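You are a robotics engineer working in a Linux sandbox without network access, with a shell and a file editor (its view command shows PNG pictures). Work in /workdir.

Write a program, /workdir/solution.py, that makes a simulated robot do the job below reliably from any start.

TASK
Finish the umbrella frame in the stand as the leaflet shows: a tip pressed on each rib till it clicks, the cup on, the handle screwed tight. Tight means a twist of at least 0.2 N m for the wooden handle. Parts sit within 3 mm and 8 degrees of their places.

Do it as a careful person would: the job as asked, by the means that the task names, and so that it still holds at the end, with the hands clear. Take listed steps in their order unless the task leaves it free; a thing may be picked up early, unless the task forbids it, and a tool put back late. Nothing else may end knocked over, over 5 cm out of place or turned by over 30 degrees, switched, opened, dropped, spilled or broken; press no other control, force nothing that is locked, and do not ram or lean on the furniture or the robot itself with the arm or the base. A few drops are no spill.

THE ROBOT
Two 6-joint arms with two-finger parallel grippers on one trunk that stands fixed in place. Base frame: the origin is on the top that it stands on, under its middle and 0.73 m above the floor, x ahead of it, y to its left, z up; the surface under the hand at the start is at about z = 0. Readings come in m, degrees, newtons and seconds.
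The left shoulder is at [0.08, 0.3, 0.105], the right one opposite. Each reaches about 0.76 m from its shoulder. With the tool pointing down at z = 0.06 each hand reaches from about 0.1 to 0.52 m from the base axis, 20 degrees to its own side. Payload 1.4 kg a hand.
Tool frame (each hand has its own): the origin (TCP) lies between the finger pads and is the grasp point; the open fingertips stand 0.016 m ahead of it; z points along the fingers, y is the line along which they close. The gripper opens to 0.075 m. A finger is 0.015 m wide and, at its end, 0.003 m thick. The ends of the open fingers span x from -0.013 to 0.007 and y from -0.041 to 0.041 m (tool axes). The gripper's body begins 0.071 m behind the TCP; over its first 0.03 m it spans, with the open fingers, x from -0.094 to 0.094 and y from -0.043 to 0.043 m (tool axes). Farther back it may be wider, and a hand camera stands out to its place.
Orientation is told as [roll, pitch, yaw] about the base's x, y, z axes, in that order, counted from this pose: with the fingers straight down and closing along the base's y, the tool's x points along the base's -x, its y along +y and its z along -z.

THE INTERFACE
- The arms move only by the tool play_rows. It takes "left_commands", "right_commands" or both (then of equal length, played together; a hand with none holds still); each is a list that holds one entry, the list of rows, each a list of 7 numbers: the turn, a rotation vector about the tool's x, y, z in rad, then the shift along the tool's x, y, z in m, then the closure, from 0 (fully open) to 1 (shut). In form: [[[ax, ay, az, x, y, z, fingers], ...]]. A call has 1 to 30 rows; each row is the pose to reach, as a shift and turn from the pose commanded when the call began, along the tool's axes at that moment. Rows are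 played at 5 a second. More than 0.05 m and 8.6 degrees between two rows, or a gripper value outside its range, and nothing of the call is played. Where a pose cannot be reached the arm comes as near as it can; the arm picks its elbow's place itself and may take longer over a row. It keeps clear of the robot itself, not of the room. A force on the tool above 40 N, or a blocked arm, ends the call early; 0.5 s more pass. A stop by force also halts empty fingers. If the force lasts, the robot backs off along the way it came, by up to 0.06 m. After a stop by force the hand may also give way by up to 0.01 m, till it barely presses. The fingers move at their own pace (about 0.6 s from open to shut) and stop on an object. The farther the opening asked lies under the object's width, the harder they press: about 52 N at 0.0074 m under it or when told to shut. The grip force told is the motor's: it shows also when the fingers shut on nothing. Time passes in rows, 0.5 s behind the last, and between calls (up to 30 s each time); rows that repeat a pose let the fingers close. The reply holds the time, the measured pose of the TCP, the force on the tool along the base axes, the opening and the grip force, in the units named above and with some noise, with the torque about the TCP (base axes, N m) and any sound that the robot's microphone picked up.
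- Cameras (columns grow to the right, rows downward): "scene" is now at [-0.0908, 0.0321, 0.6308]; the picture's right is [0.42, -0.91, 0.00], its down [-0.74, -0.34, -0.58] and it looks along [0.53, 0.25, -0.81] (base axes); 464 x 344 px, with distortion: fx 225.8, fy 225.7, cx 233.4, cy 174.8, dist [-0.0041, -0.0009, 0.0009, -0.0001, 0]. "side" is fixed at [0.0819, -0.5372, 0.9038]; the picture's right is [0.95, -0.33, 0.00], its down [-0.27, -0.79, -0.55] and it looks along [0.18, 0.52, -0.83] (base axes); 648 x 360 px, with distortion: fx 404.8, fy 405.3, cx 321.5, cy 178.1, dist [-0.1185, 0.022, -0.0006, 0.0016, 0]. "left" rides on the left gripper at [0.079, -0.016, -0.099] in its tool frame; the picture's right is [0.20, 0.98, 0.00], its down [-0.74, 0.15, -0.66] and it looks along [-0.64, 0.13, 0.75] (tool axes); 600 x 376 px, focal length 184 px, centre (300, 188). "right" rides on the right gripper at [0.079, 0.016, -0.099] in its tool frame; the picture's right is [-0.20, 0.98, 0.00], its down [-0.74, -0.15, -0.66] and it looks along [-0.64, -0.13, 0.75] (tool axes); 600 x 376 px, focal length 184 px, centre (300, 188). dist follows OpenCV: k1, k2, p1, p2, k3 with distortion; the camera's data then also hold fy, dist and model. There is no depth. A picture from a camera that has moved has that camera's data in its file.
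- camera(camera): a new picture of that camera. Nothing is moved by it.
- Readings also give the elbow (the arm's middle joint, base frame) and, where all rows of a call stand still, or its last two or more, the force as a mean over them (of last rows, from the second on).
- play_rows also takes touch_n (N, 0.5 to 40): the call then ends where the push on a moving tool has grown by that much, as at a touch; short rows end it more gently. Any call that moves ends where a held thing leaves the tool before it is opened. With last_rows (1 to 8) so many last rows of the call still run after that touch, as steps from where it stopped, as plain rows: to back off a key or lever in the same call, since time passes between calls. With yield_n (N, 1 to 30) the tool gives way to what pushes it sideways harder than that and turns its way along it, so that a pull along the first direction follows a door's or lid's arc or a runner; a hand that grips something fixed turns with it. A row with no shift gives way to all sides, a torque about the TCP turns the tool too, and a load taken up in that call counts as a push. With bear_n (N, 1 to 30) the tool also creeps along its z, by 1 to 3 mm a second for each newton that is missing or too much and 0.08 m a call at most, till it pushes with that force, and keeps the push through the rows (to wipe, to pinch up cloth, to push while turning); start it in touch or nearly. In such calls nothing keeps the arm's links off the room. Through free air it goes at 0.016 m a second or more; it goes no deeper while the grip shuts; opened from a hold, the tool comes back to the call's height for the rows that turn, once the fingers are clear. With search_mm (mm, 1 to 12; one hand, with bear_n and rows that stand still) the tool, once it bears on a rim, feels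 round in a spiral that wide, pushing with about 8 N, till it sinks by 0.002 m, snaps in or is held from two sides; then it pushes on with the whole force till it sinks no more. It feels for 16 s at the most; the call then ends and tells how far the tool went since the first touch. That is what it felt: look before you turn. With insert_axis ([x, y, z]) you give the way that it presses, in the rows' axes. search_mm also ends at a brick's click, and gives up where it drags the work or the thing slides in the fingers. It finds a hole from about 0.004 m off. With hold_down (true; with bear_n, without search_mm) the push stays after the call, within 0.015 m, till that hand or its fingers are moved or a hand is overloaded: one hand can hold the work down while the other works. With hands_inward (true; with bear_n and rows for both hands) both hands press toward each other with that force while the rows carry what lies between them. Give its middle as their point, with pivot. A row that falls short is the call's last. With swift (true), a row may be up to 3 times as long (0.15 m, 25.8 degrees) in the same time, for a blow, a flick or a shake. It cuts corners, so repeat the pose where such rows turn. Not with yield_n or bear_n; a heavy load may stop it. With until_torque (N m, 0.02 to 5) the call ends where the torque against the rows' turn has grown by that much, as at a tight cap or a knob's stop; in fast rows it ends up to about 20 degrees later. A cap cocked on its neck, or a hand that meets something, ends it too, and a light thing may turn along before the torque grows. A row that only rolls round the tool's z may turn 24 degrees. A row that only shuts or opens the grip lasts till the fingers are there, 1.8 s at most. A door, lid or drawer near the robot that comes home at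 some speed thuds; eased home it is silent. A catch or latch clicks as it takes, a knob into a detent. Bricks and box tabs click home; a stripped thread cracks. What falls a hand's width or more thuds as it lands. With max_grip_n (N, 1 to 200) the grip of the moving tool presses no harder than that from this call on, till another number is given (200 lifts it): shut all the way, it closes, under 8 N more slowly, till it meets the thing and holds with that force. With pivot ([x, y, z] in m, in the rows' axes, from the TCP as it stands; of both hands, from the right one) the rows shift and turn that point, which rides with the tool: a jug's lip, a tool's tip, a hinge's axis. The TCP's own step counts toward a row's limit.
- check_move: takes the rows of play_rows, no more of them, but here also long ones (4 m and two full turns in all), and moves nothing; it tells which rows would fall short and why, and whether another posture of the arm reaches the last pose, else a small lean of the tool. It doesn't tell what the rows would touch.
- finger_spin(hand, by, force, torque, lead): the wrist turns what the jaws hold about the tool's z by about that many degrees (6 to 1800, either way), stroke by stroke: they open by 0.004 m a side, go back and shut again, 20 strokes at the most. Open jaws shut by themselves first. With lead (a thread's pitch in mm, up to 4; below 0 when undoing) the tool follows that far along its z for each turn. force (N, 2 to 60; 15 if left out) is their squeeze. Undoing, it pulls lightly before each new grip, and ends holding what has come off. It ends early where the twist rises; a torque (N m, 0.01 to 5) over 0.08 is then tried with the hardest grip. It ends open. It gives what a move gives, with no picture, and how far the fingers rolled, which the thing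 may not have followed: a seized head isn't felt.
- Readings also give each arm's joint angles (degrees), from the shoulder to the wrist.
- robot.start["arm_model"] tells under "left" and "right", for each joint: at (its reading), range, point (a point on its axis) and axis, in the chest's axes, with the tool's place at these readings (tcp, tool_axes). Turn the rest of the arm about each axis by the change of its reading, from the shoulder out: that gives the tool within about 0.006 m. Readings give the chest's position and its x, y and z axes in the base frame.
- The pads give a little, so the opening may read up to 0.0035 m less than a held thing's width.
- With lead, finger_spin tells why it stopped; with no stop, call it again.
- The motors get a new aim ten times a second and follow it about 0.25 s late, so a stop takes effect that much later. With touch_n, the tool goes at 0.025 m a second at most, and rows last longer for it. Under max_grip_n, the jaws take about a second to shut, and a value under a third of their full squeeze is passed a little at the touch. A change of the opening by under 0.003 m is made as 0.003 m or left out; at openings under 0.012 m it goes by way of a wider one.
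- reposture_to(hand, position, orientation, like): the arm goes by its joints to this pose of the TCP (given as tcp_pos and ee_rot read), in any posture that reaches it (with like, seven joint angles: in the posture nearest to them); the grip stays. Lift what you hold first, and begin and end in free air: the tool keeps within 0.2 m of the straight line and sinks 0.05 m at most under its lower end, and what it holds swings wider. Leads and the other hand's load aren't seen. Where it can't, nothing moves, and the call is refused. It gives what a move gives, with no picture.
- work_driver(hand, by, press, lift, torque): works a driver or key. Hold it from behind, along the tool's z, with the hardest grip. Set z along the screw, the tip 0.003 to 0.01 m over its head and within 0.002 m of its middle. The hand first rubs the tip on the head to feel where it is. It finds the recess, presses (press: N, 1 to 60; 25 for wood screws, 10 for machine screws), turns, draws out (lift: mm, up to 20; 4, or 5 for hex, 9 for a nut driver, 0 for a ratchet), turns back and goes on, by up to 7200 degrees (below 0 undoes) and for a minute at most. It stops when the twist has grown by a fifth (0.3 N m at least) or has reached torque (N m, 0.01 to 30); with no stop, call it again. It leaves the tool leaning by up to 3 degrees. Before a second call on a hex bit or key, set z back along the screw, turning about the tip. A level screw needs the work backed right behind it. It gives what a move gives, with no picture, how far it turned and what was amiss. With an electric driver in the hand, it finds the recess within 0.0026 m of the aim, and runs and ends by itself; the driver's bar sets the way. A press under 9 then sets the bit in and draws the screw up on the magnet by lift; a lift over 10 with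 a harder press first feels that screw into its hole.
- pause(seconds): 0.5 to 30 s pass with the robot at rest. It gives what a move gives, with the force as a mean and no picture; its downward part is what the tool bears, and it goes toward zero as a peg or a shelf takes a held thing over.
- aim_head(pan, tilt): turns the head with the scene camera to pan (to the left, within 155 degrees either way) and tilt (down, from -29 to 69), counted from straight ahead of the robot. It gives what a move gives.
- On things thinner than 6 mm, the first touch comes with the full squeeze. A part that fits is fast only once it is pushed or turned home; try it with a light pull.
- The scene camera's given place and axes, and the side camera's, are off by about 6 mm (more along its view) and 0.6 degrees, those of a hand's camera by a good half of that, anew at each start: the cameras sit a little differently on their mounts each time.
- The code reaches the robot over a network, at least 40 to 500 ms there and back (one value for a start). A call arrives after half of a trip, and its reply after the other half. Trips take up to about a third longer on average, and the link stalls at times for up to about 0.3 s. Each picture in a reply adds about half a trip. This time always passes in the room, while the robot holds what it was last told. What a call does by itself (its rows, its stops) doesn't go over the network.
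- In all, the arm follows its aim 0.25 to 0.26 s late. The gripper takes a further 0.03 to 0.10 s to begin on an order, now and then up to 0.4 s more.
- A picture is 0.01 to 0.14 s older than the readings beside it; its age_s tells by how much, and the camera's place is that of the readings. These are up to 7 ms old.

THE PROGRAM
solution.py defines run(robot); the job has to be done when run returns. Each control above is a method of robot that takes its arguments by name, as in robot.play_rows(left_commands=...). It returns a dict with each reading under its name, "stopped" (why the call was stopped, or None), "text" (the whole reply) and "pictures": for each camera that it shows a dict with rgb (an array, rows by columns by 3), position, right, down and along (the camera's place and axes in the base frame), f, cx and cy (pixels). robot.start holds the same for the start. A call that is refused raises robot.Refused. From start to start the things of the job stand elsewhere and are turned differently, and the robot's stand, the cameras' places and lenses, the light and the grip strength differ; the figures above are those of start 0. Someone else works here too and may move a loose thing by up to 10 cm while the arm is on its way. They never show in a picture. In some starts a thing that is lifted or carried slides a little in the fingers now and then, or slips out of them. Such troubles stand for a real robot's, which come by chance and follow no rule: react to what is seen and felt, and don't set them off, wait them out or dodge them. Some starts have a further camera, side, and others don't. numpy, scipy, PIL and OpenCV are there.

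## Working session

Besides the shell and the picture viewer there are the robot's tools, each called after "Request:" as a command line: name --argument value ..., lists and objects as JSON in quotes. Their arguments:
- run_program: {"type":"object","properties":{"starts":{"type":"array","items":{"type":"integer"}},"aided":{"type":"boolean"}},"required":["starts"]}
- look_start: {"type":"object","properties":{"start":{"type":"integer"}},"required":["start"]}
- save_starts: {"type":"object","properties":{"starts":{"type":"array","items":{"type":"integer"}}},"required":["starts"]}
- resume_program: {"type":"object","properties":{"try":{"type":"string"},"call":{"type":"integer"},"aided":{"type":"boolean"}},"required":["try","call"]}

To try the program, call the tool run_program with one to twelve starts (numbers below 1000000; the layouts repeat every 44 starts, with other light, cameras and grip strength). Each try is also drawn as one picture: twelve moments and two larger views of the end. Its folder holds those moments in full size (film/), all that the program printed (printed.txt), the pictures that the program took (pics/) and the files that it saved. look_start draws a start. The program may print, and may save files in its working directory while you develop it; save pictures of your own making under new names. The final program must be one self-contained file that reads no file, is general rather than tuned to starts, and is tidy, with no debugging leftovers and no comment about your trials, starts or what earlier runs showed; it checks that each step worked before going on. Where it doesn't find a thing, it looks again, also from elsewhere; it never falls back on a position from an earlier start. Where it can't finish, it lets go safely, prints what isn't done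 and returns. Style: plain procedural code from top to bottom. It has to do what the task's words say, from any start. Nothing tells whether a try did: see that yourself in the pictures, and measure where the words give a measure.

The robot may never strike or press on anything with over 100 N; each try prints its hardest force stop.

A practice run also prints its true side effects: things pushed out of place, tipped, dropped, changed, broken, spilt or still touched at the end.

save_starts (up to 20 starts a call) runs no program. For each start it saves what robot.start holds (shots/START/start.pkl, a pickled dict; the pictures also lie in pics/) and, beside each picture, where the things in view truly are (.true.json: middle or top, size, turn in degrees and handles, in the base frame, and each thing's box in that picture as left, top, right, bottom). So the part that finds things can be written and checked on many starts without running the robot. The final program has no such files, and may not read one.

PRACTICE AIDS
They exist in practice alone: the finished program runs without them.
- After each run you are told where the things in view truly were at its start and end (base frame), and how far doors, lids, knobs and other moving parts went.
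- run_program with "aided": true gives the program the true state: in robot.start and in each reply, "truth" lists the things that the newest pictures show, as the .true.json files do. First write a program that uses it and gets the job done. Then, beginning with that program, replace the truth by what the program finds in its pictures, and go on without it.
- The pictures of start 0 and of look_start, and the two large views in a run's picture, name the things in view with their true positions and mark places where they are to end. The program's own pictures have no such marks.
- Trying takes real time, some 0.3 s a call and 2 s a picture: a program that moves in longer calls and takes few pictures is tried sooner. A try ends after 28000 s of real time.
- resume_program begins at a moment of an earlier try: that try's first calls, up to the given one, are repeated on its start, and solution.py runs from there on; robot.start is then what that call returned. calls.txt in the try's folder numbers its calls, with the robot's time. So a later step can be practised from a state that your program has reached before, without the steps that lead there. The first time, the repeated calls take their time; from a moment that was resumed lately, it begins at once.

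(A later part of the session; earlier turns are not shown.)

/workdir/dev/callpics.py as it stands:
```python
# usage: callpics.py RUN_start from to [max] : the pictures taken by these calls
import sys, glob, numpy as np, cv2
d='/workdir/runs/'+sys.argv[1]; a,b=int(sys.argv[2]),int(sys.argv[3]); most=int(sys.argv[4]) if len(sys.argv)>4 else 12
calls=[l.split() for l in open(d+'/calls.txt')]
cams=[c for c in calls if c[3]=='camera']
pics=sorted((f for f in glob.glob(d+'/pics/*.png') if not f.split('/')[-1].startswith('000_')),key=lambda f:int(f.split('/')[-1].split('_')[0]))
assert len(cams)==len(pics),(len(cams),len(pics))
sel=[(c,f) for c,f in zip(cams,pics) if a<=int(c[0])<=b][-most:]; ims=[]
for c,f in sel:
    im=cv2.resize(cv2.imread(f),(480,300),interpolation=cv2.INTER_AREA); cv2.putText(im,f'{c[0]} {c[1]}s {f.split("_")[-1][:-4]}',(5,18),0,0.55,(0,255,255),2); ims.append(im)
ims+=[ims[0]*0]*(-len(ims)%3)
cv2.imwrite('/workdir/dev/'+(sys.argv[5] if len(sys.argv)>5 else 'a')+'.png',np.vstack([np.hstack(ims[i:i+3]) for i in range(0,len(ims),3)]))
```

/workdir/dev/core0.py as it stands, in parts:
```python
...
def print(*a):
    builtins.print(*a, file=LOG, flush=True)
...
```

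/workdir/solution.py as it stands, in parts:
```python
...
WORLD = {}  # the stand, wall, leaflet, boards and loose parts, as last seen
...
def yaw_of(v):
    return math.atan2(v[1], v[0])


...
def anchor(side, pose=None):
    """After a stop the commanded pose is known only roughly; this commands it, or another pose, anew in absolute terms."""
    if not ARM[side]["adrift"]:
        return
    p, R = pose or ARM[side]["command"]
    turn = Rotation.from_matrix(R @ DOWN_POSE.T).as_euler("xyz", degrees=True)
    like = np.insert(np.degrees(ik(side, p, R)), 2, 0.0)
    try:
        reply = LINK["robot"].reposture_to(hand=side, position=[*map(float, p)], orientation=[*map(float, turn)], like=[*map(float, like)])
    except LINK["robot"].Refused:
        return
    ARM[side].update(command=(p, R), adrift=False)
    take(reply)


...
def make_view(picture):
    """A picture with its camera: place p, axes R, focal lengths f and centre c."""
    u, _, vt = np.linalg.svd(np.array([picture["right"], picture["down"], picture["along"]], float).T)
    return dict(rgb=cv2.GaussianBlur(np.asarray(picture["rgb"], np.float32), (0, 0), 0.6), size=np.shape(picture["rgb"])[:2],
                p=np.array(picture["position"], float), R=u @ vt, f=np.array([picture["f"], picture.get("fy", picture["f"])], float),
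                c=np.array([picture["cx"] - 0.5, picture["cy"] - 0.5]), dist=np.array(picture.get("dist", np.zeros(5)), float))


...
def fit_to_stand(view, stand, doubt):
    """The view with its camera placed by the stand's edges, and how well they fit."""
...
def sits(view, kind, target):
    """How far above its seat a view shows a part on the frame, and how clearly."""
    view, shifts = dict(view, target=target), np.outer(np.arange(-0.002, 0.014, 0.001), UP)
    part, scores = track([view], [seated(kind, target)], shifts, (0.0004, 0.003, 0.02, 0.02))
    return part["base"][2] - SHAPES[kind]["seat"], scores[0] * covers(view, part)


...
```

View /workdir/dev/r111.png

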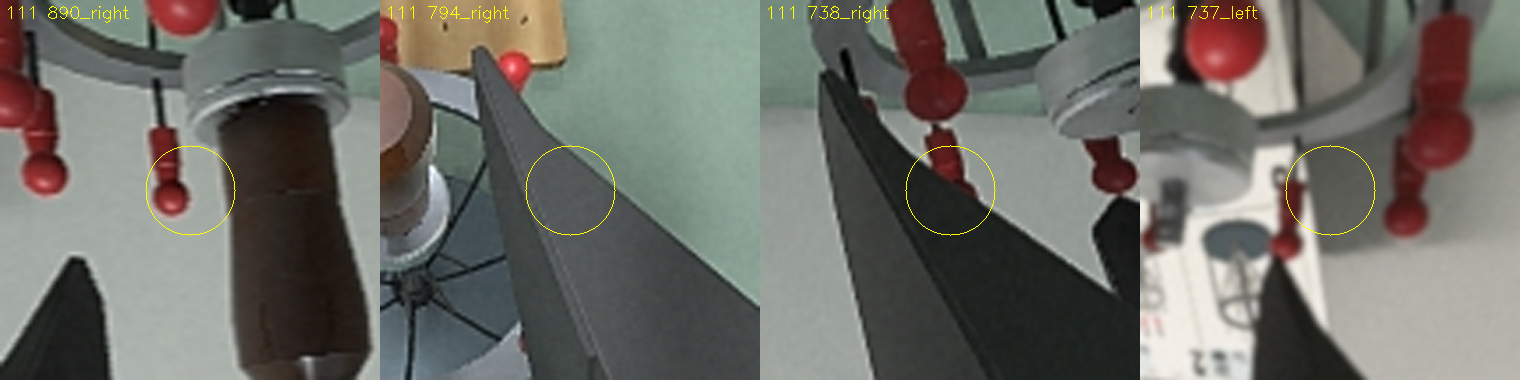

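```bash
cd /workdir; cat > dev/tipheight2.py <<'P'
import sys, json; sys.path.insert(0,'/workdir')
from solution import *
from PIL import Image
for s,stand,rib,names in ((111,(0.387,-0.03),(0.447,-0.031),['890_right','737_left','795_left']),):
    st=np.array([*stand,0.]); a=yaw_of(np.array([*rib,0.])-st); k=round(a/(math.pi/4))
    WORLD.update(stand=st,turn=a-k*math.pi/4,table={},boards=[],parts=[],tipped=set(range(8)),doubt=0); WORLD['on stud']=['cup','handle']
    for n in names:
        f=f'/workdir/runs/060_start{s}/pics/{n}'; j=json.load(open(f+'.json')); j['rgb']=np.array(Image.open(f+'.png').convert('RGB'))
        v=dict(make_view(j),camera=n.split('_')[1],arms=np.array([[9,9,9,.01]]),hands={})
        v,sc=fit_to_stand(v,st,(0.012,0.06)); v,sc=fit_to_stand(v,st,(0.003,0.012))
        print(s,n,'fit %.2f'%sc,'missing rib',k%8,[(r,round(1000*h,1),round(c,2)) for r in range(8) for h,c in [sits(v,'tip',r)]])
P
python3 dev/tipheight2.py; python3 dev/callpics.py 060_start117 570 690 24 a; python3 dev/callpics.py 060_start117 370 420 9 b
```

```text
111 890_right fit 0.35 missing rib 0 [(0, np.float64(0.5), 0.66), (1, np.float64(0.0), 0.0), (2, np.float64(0.3), 0.62), (3, np.float64(0.4), 0.65), (4, np.float64(0.3), 0.52), (5, np.float64(0.3), 0.46), (6, np.float64(0.5), 0.45), (7, np.float64(0.3), 0.67)]
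111 737_left fit 0.27 missing rib 0 [(0, np.float64(1.0), 0.25), (1, np.float64(-0.5), 0.37), (2, np.float64(-0.0), 0.29), (3, np.float64(-0.0), 0.41), (4, np.float64(0.1), 0.41), (5, np.float64(0.2), 0.33), (6, np.float64(1.1), 0.23), (7, np.float64(0.0), 0.0)]
111 795_left fit 0.26 missing rib 0 [(0, np.float64(0.0), 0.0), (1, np.float64(1.4), 0.29), (2, np.float64(-0.2), 0.34), (3, np.float64(0.5), 0.38), (4, np.float64(0.0), 0.36), (5, np.float64(0.4), 0.38), (6, np.float64(-0.0), 0.31), (7, np.float64(-0.6), 0.21)]
```

View /workdir/dev/a.png

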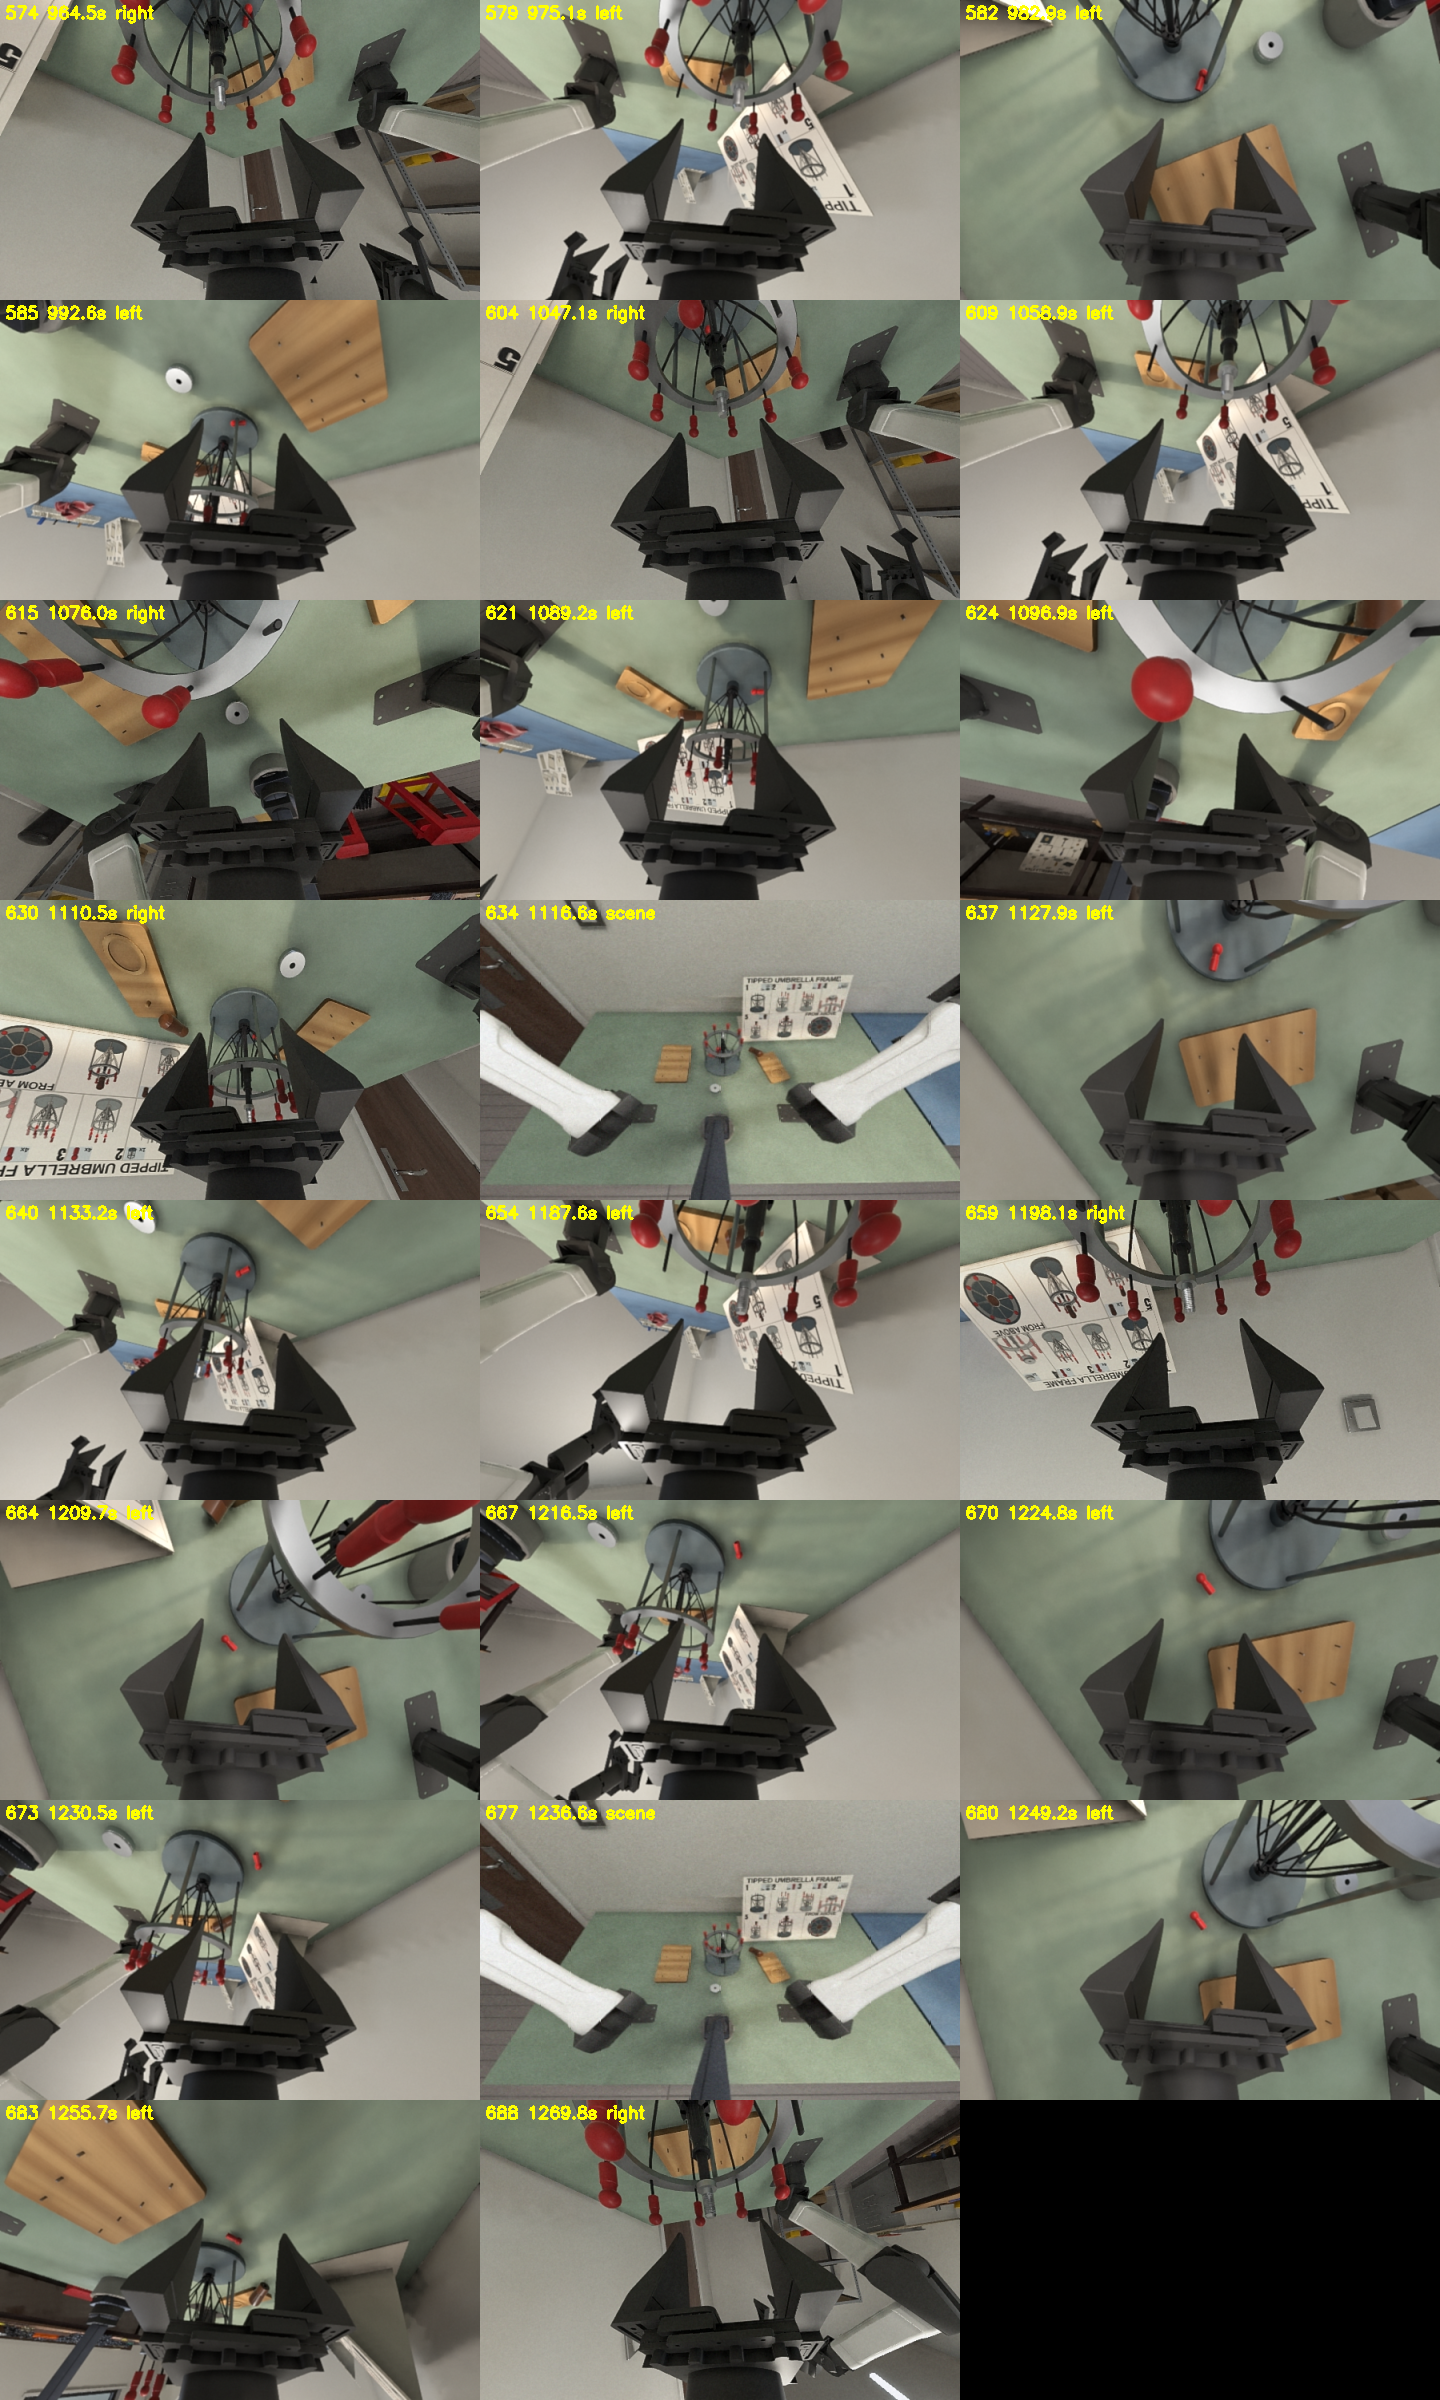

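```bash
cd /workdir; python3 dev/callpics.py 060_start117 380 420 9 b; python3 dev/callpics.py 060_start111 500 560 9 c;  python3 dev/callpics.py 060_start112 380 430 9 d; python3 dev/callpics.py 060_start113 450 499 9 e; python3 - <<'P'
import cv2,numpy as np
for out,(a,b) in (('a',('b','c')),('b',('d','e'))):
    im=np.vstack([cv2.imread(f'/workdir/dev/{n}.png') for n in (a,b)])
    cv2.imwrite(f'/workdir/dev/inc_{out}.png',cv2.resize(im,None,fx=0.85,fy=0.85,interpolation=cv2.INTER_AREA))
P
```

```text
(no output)
```

View /workdir/dev/inc_a.png

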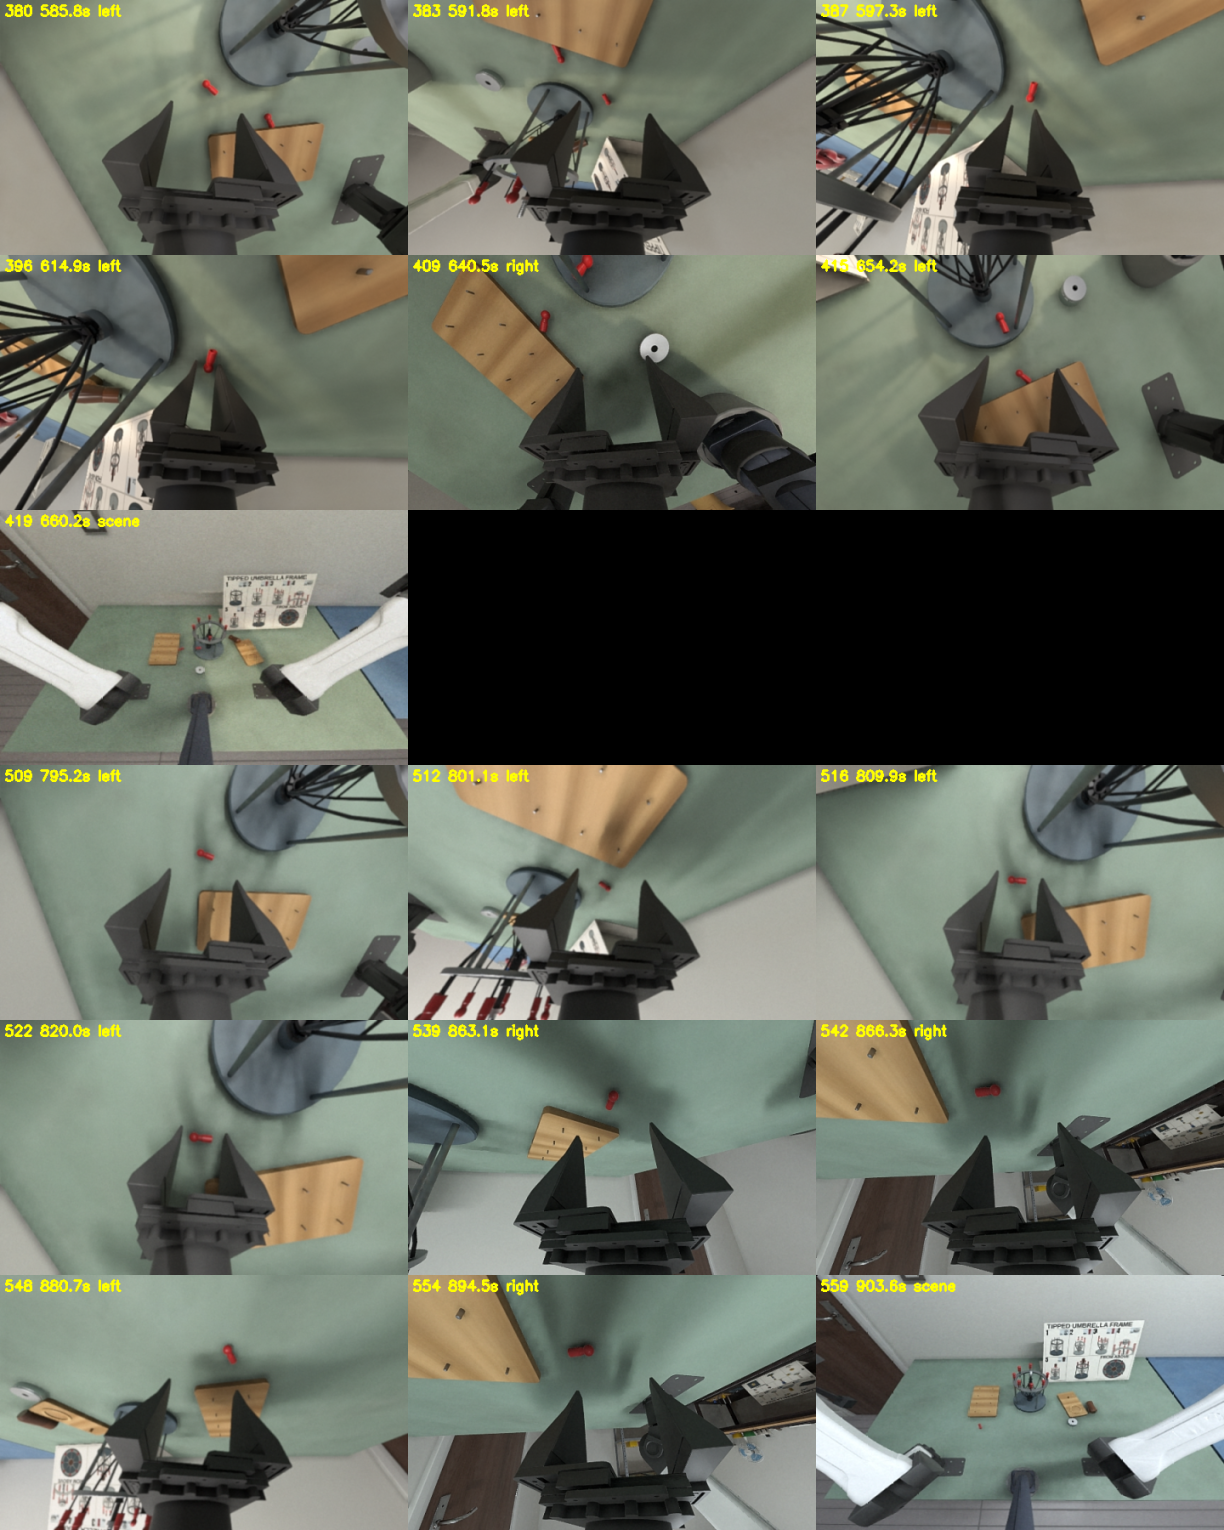

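View /workdir/dev/inc_b.png

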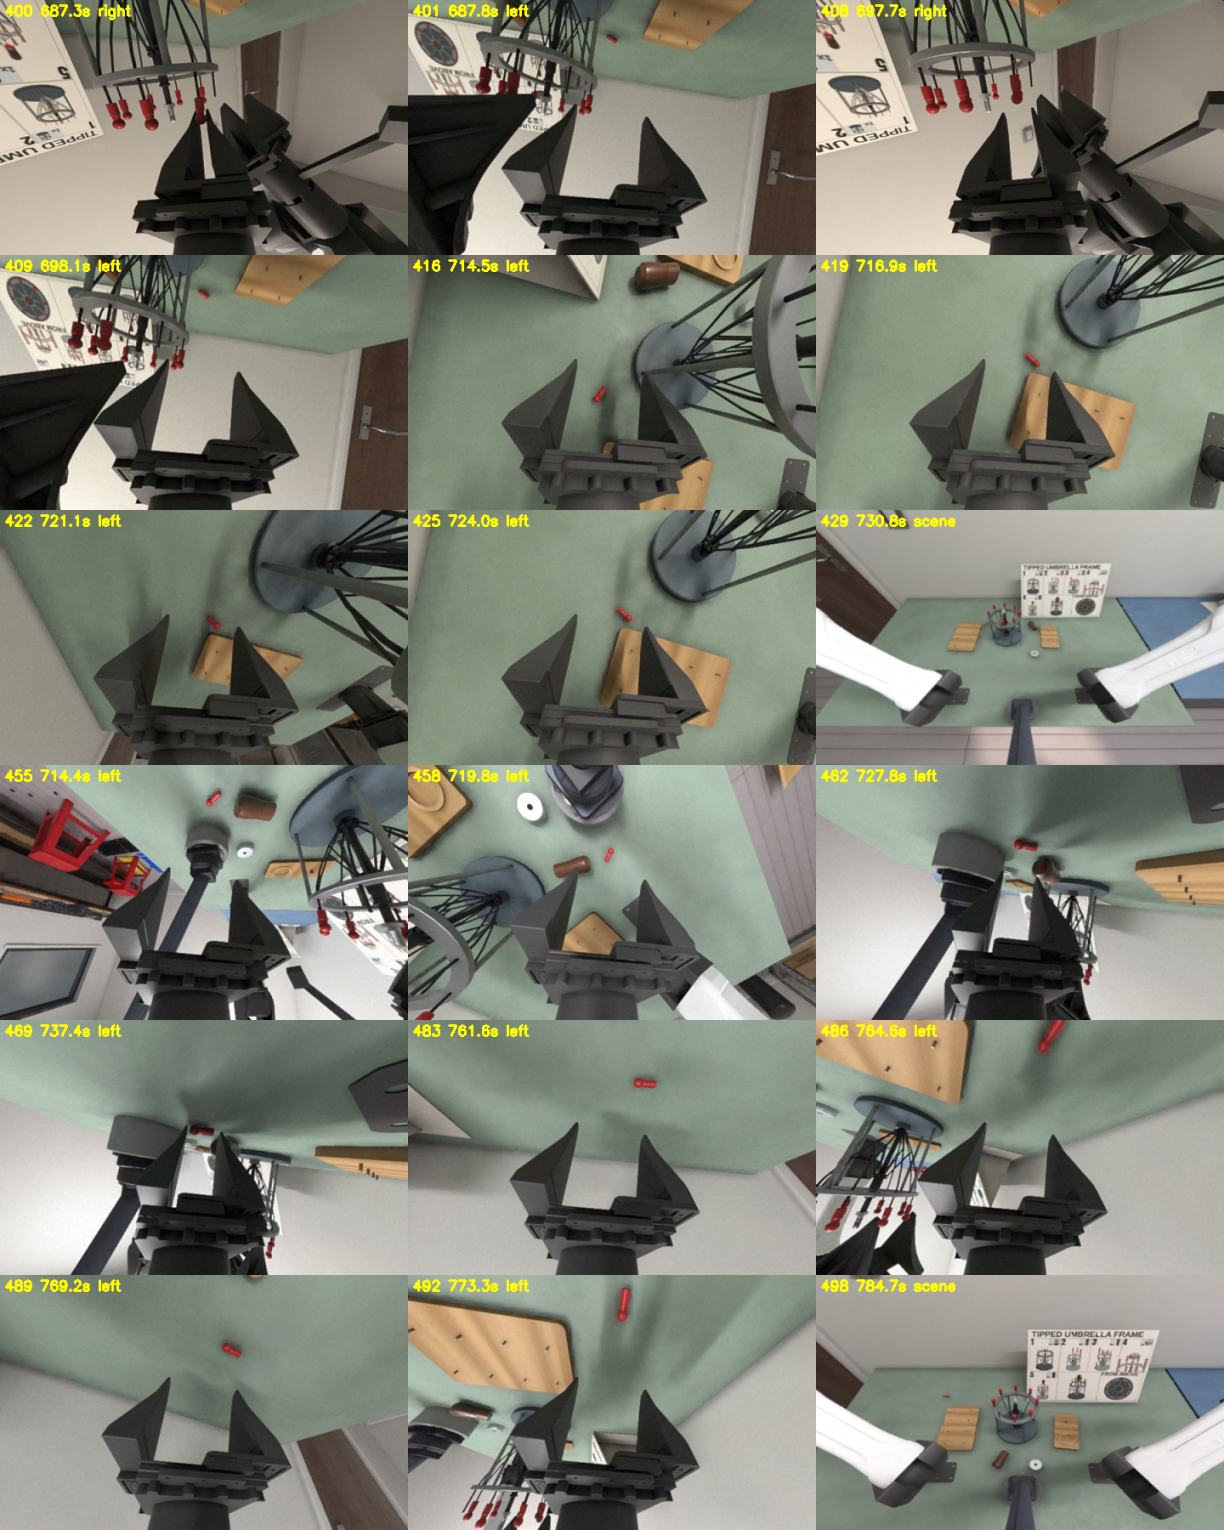

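```bash
cd /workdir; python3 dev/callpics.py 060_start114 330 380 9 b; python3 dev/callpics.py 060_start114 460 511 9 c;  python3 dev/callpics.py 060_start118 200 256 9 d; python3 dev/callpics.py 060_start119 560 660 18 e; python3 - <<'P'
import cv2,numpy as np
for out,ns in (('a',('b','c','d')),('b',('e',))):
    im=np.vstack([cv2.imread(f'/workdir/dev/{n}.png') for n in ns])
    cv2.imwrite(f'/workdir/dev/inc_{out}.png',cv2.resize(im,None,fx=0.8,fy=0.8,interpolation=cv2.INTER_AREA))
P
```

```text
(no output)
```

View /workdir/dev/inc_a.png

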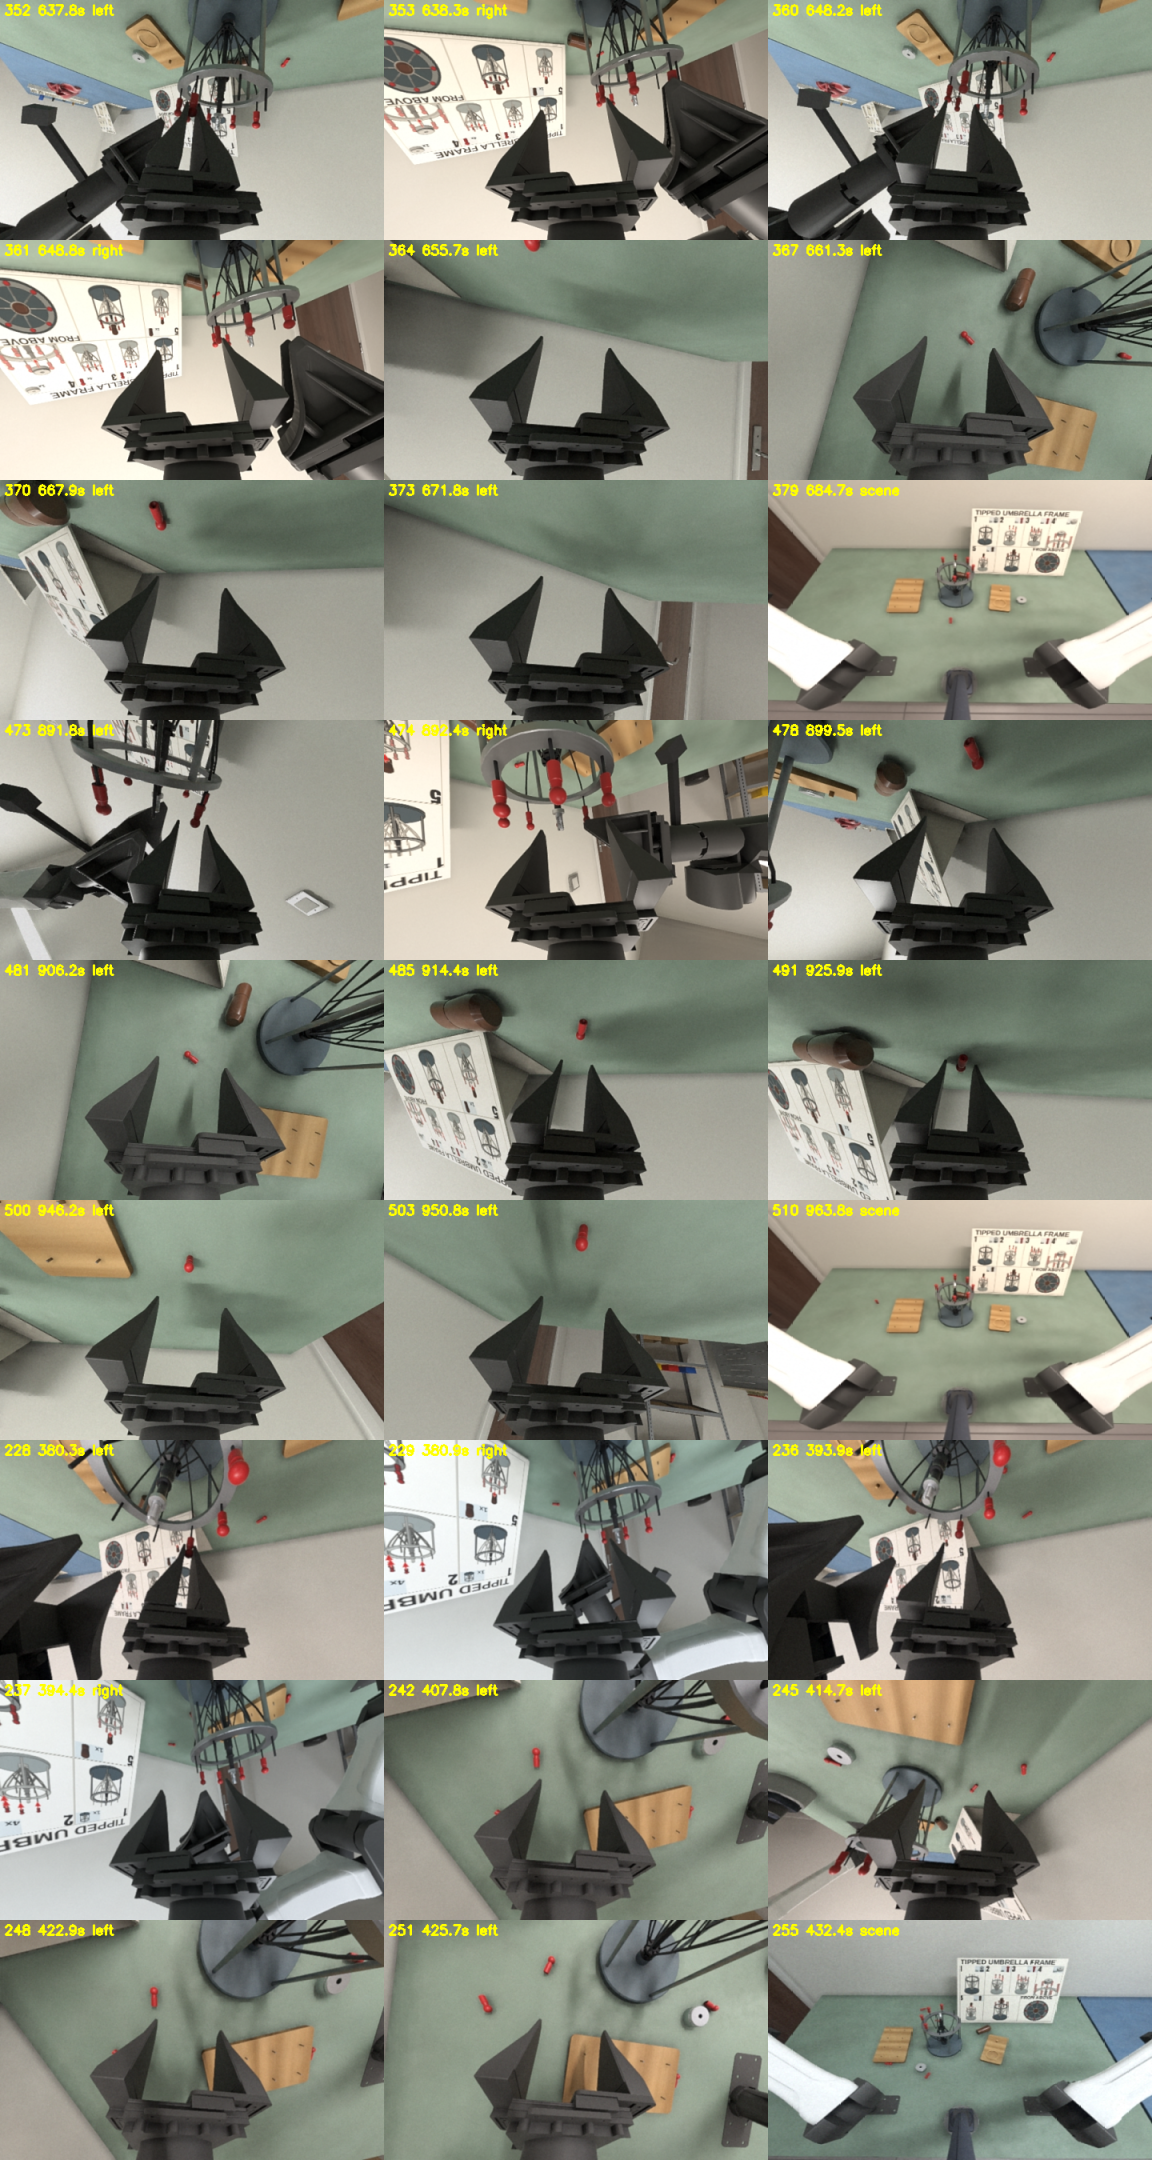

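View /workdir/dev/inc_b.png

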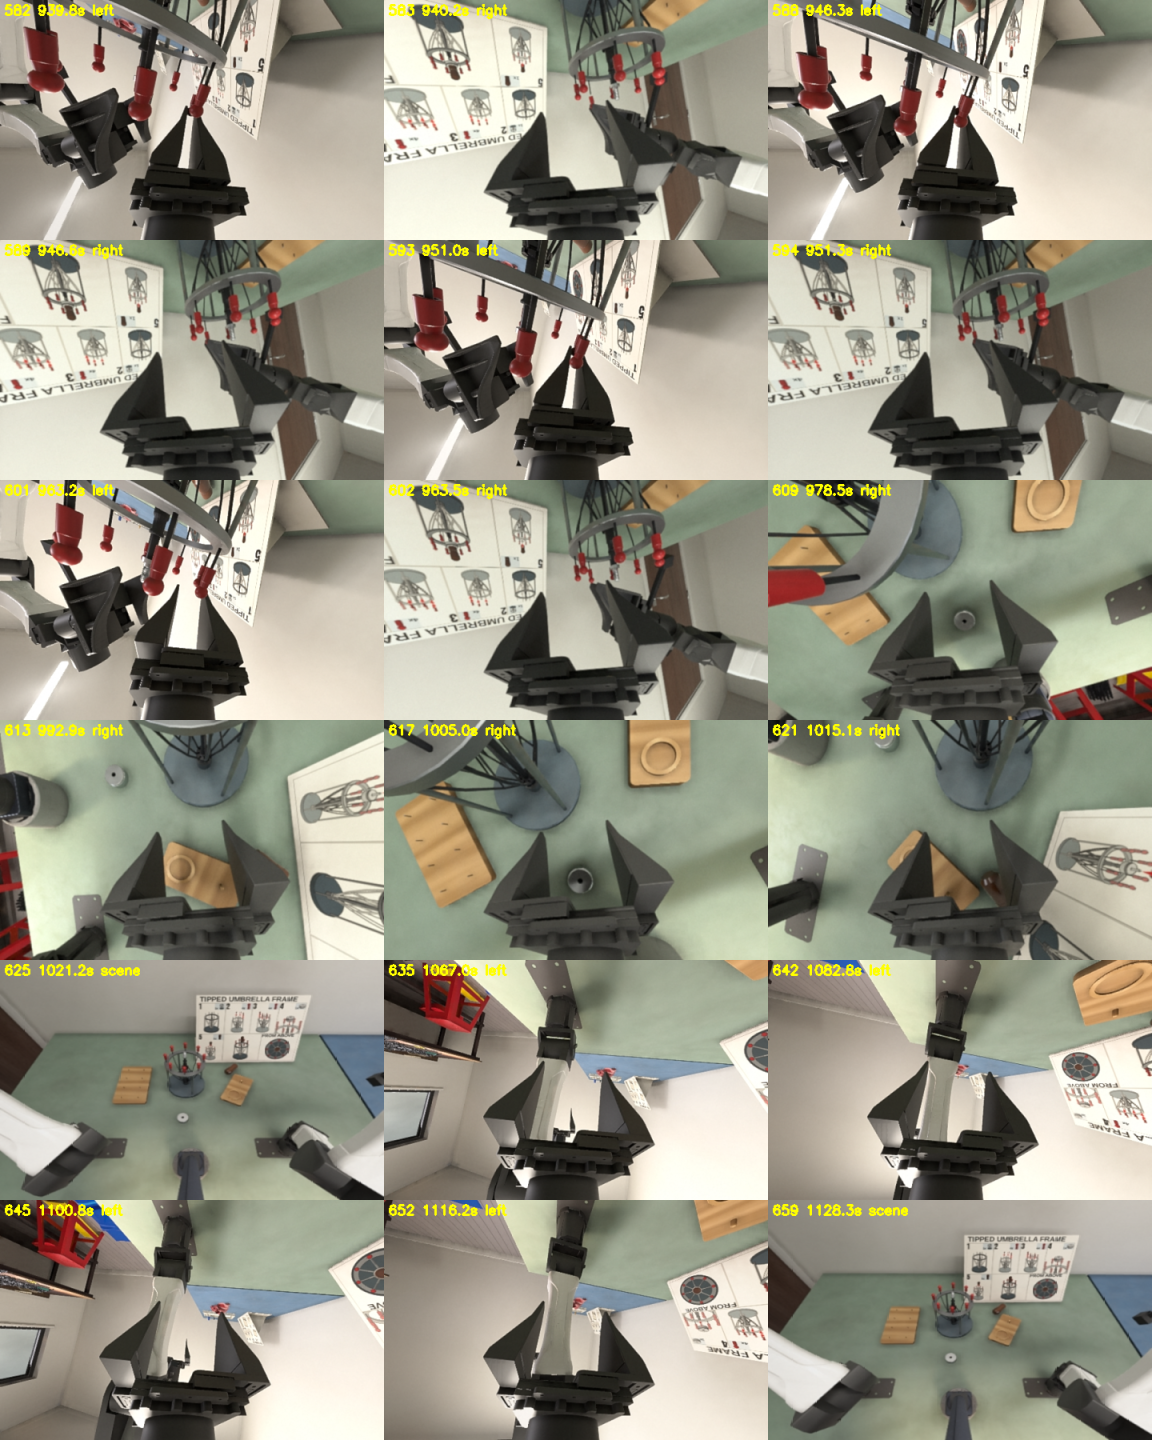

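```bash
cd /workdir; python3 - <<'P'
import sys, json, glob; sys.path.insert(0,'/workdir')
from solution import *
from PIL import Image
d='/workdir/runs/060_start117'
calls=[l.split() for l in open(d+'/calls.txt')]
cams=[c for c in calls if c[3]=='camera']
pics=sorted((f for f in glob.glob(d+'/pics/*.png') if not f.split('/')[-1].startswith('000_')),key=lambda f:int(f.split('/')[-1].split('_')[0]))
ims=[]
for c,f in zip(cams,pics):
    if f.endswith('scene.png'):
        j=json.load(open(f[:-4]+'.json')); X=np.array([j['right'],j['down'],j['along']])@(np.array([0.287,-0.03,0.1])-j['position'])
        u,v=j['f']*X[0]/X[2]+j['cx'],j['f']*X[1]/X[2]+j['cy']
        im=cv2.resize(cv2.getRectSubPix(cv2.imread(f),(80,80),(float(u),float(v))),(320,320),interpolation=cv2.INTER_CUBIC); cv2.putText(im,c[0],(5,18),0,0.6,(0,255,255),2); ims.append(im)
cv2.imwrite('/workdir/dev/c.png',np.hstack(ims[1:]))
print(' '.join(c[0]+c[3][0] for c in calls[500:800]))
P
python3 dev/callpics.py 060_start117 520 572 9 a; python3 dev/callpics.py 060_start117 689 770 12 b; python3 - <<'P'
import cv2,numpy as np
ims=[cv2.imread(f'/workdir/dev/{n}.png') for n in 'cab']
ims=[cv2.resize(i,(1200,int(i.shape[0]*1200/i.shape[1])),interpolation=cv2.INTER_AREA) for i in ims]
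cv2.imwrite('/workdir/dev/inc_a.png',np.vstack(ims))
P
```

```text
501r 502c 503p 504r 505c 506p 507c 508c 509p 510c 511p 512c 513p 514p 515p 516p 517p 518p 519p 520p 521p 522p 523r 524c 525p 526r 527c 528p 529c 530c 531p 532c 533p 534c 535c 536p 537c 538c 539p 540c 541p 542c 543p 544p 545p 546p 547p 548p 549p 550p 551p 552c 553p 554c 555c 556p 557c 558p 559c 560c 561p 562c 563c 564p 565p 566c 567p 568c 569p 570c 571p 572c 573p 574c 575c 576p 577c 578p 579c 580c 581p 582c 583c 584p 585c 586p 587c 588p 589c 590p 591p 592p 593p 594p 595p 596p 597p 598p 599p 600p 601p 602c 603p 604c 605c 606p 607c 608p 609c 610c 611p 612c 613p 614p 615c 616c 617p 618p 619c 620p 621c 622c 623p 624c 625c 626p 627p 628c 629p 630c 631c 632p 633a 634c 635c 636p 637c 638c 639p 640c 641p 642c 643p 644p 645p 646p 647p 648p 649p 650p 651p 652c 653p 654c 655c 656p 657c 658p 659c 660c 661p 662c 663p 664c 665c 666p 667c 668c 669p 670c 671c 672p 673c 674c 675p 676a 677c 678c 679p 680c 681c 682p 683c 684c 685p 686c 687p 688c 689c 690p 691c 692c 693p 694c 695p 696c 697c 698p 699p 700c 701p 702c 703p 704c 705p 706p 707c 708p 709p 710p 711p 712p 713p 714c 715p 716p 717p 718c 719p 720p 721c 722p 723c 724c 725p 726p 727p 728p 729c 730c 731p 732p 733c 734c 735p 736p 737p 738p 739c 740c 741c 742p 743p 744p 745p 746p 747c 748c 749c 750p 751c 752p 753c 754c 755p 756p 757c 758p 759p 760c 761p 762c 763p 764p 765c 766p 767c 768p 769p 770p 771p 772p 773c 774p 775p 776p 777c 778p 779p 780c 781p 782c 783c 784p 785p 786p 787p 788p 789c 790c 791p 792c 793c 794p 795p 796p 797p 798p 799c 800c
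```

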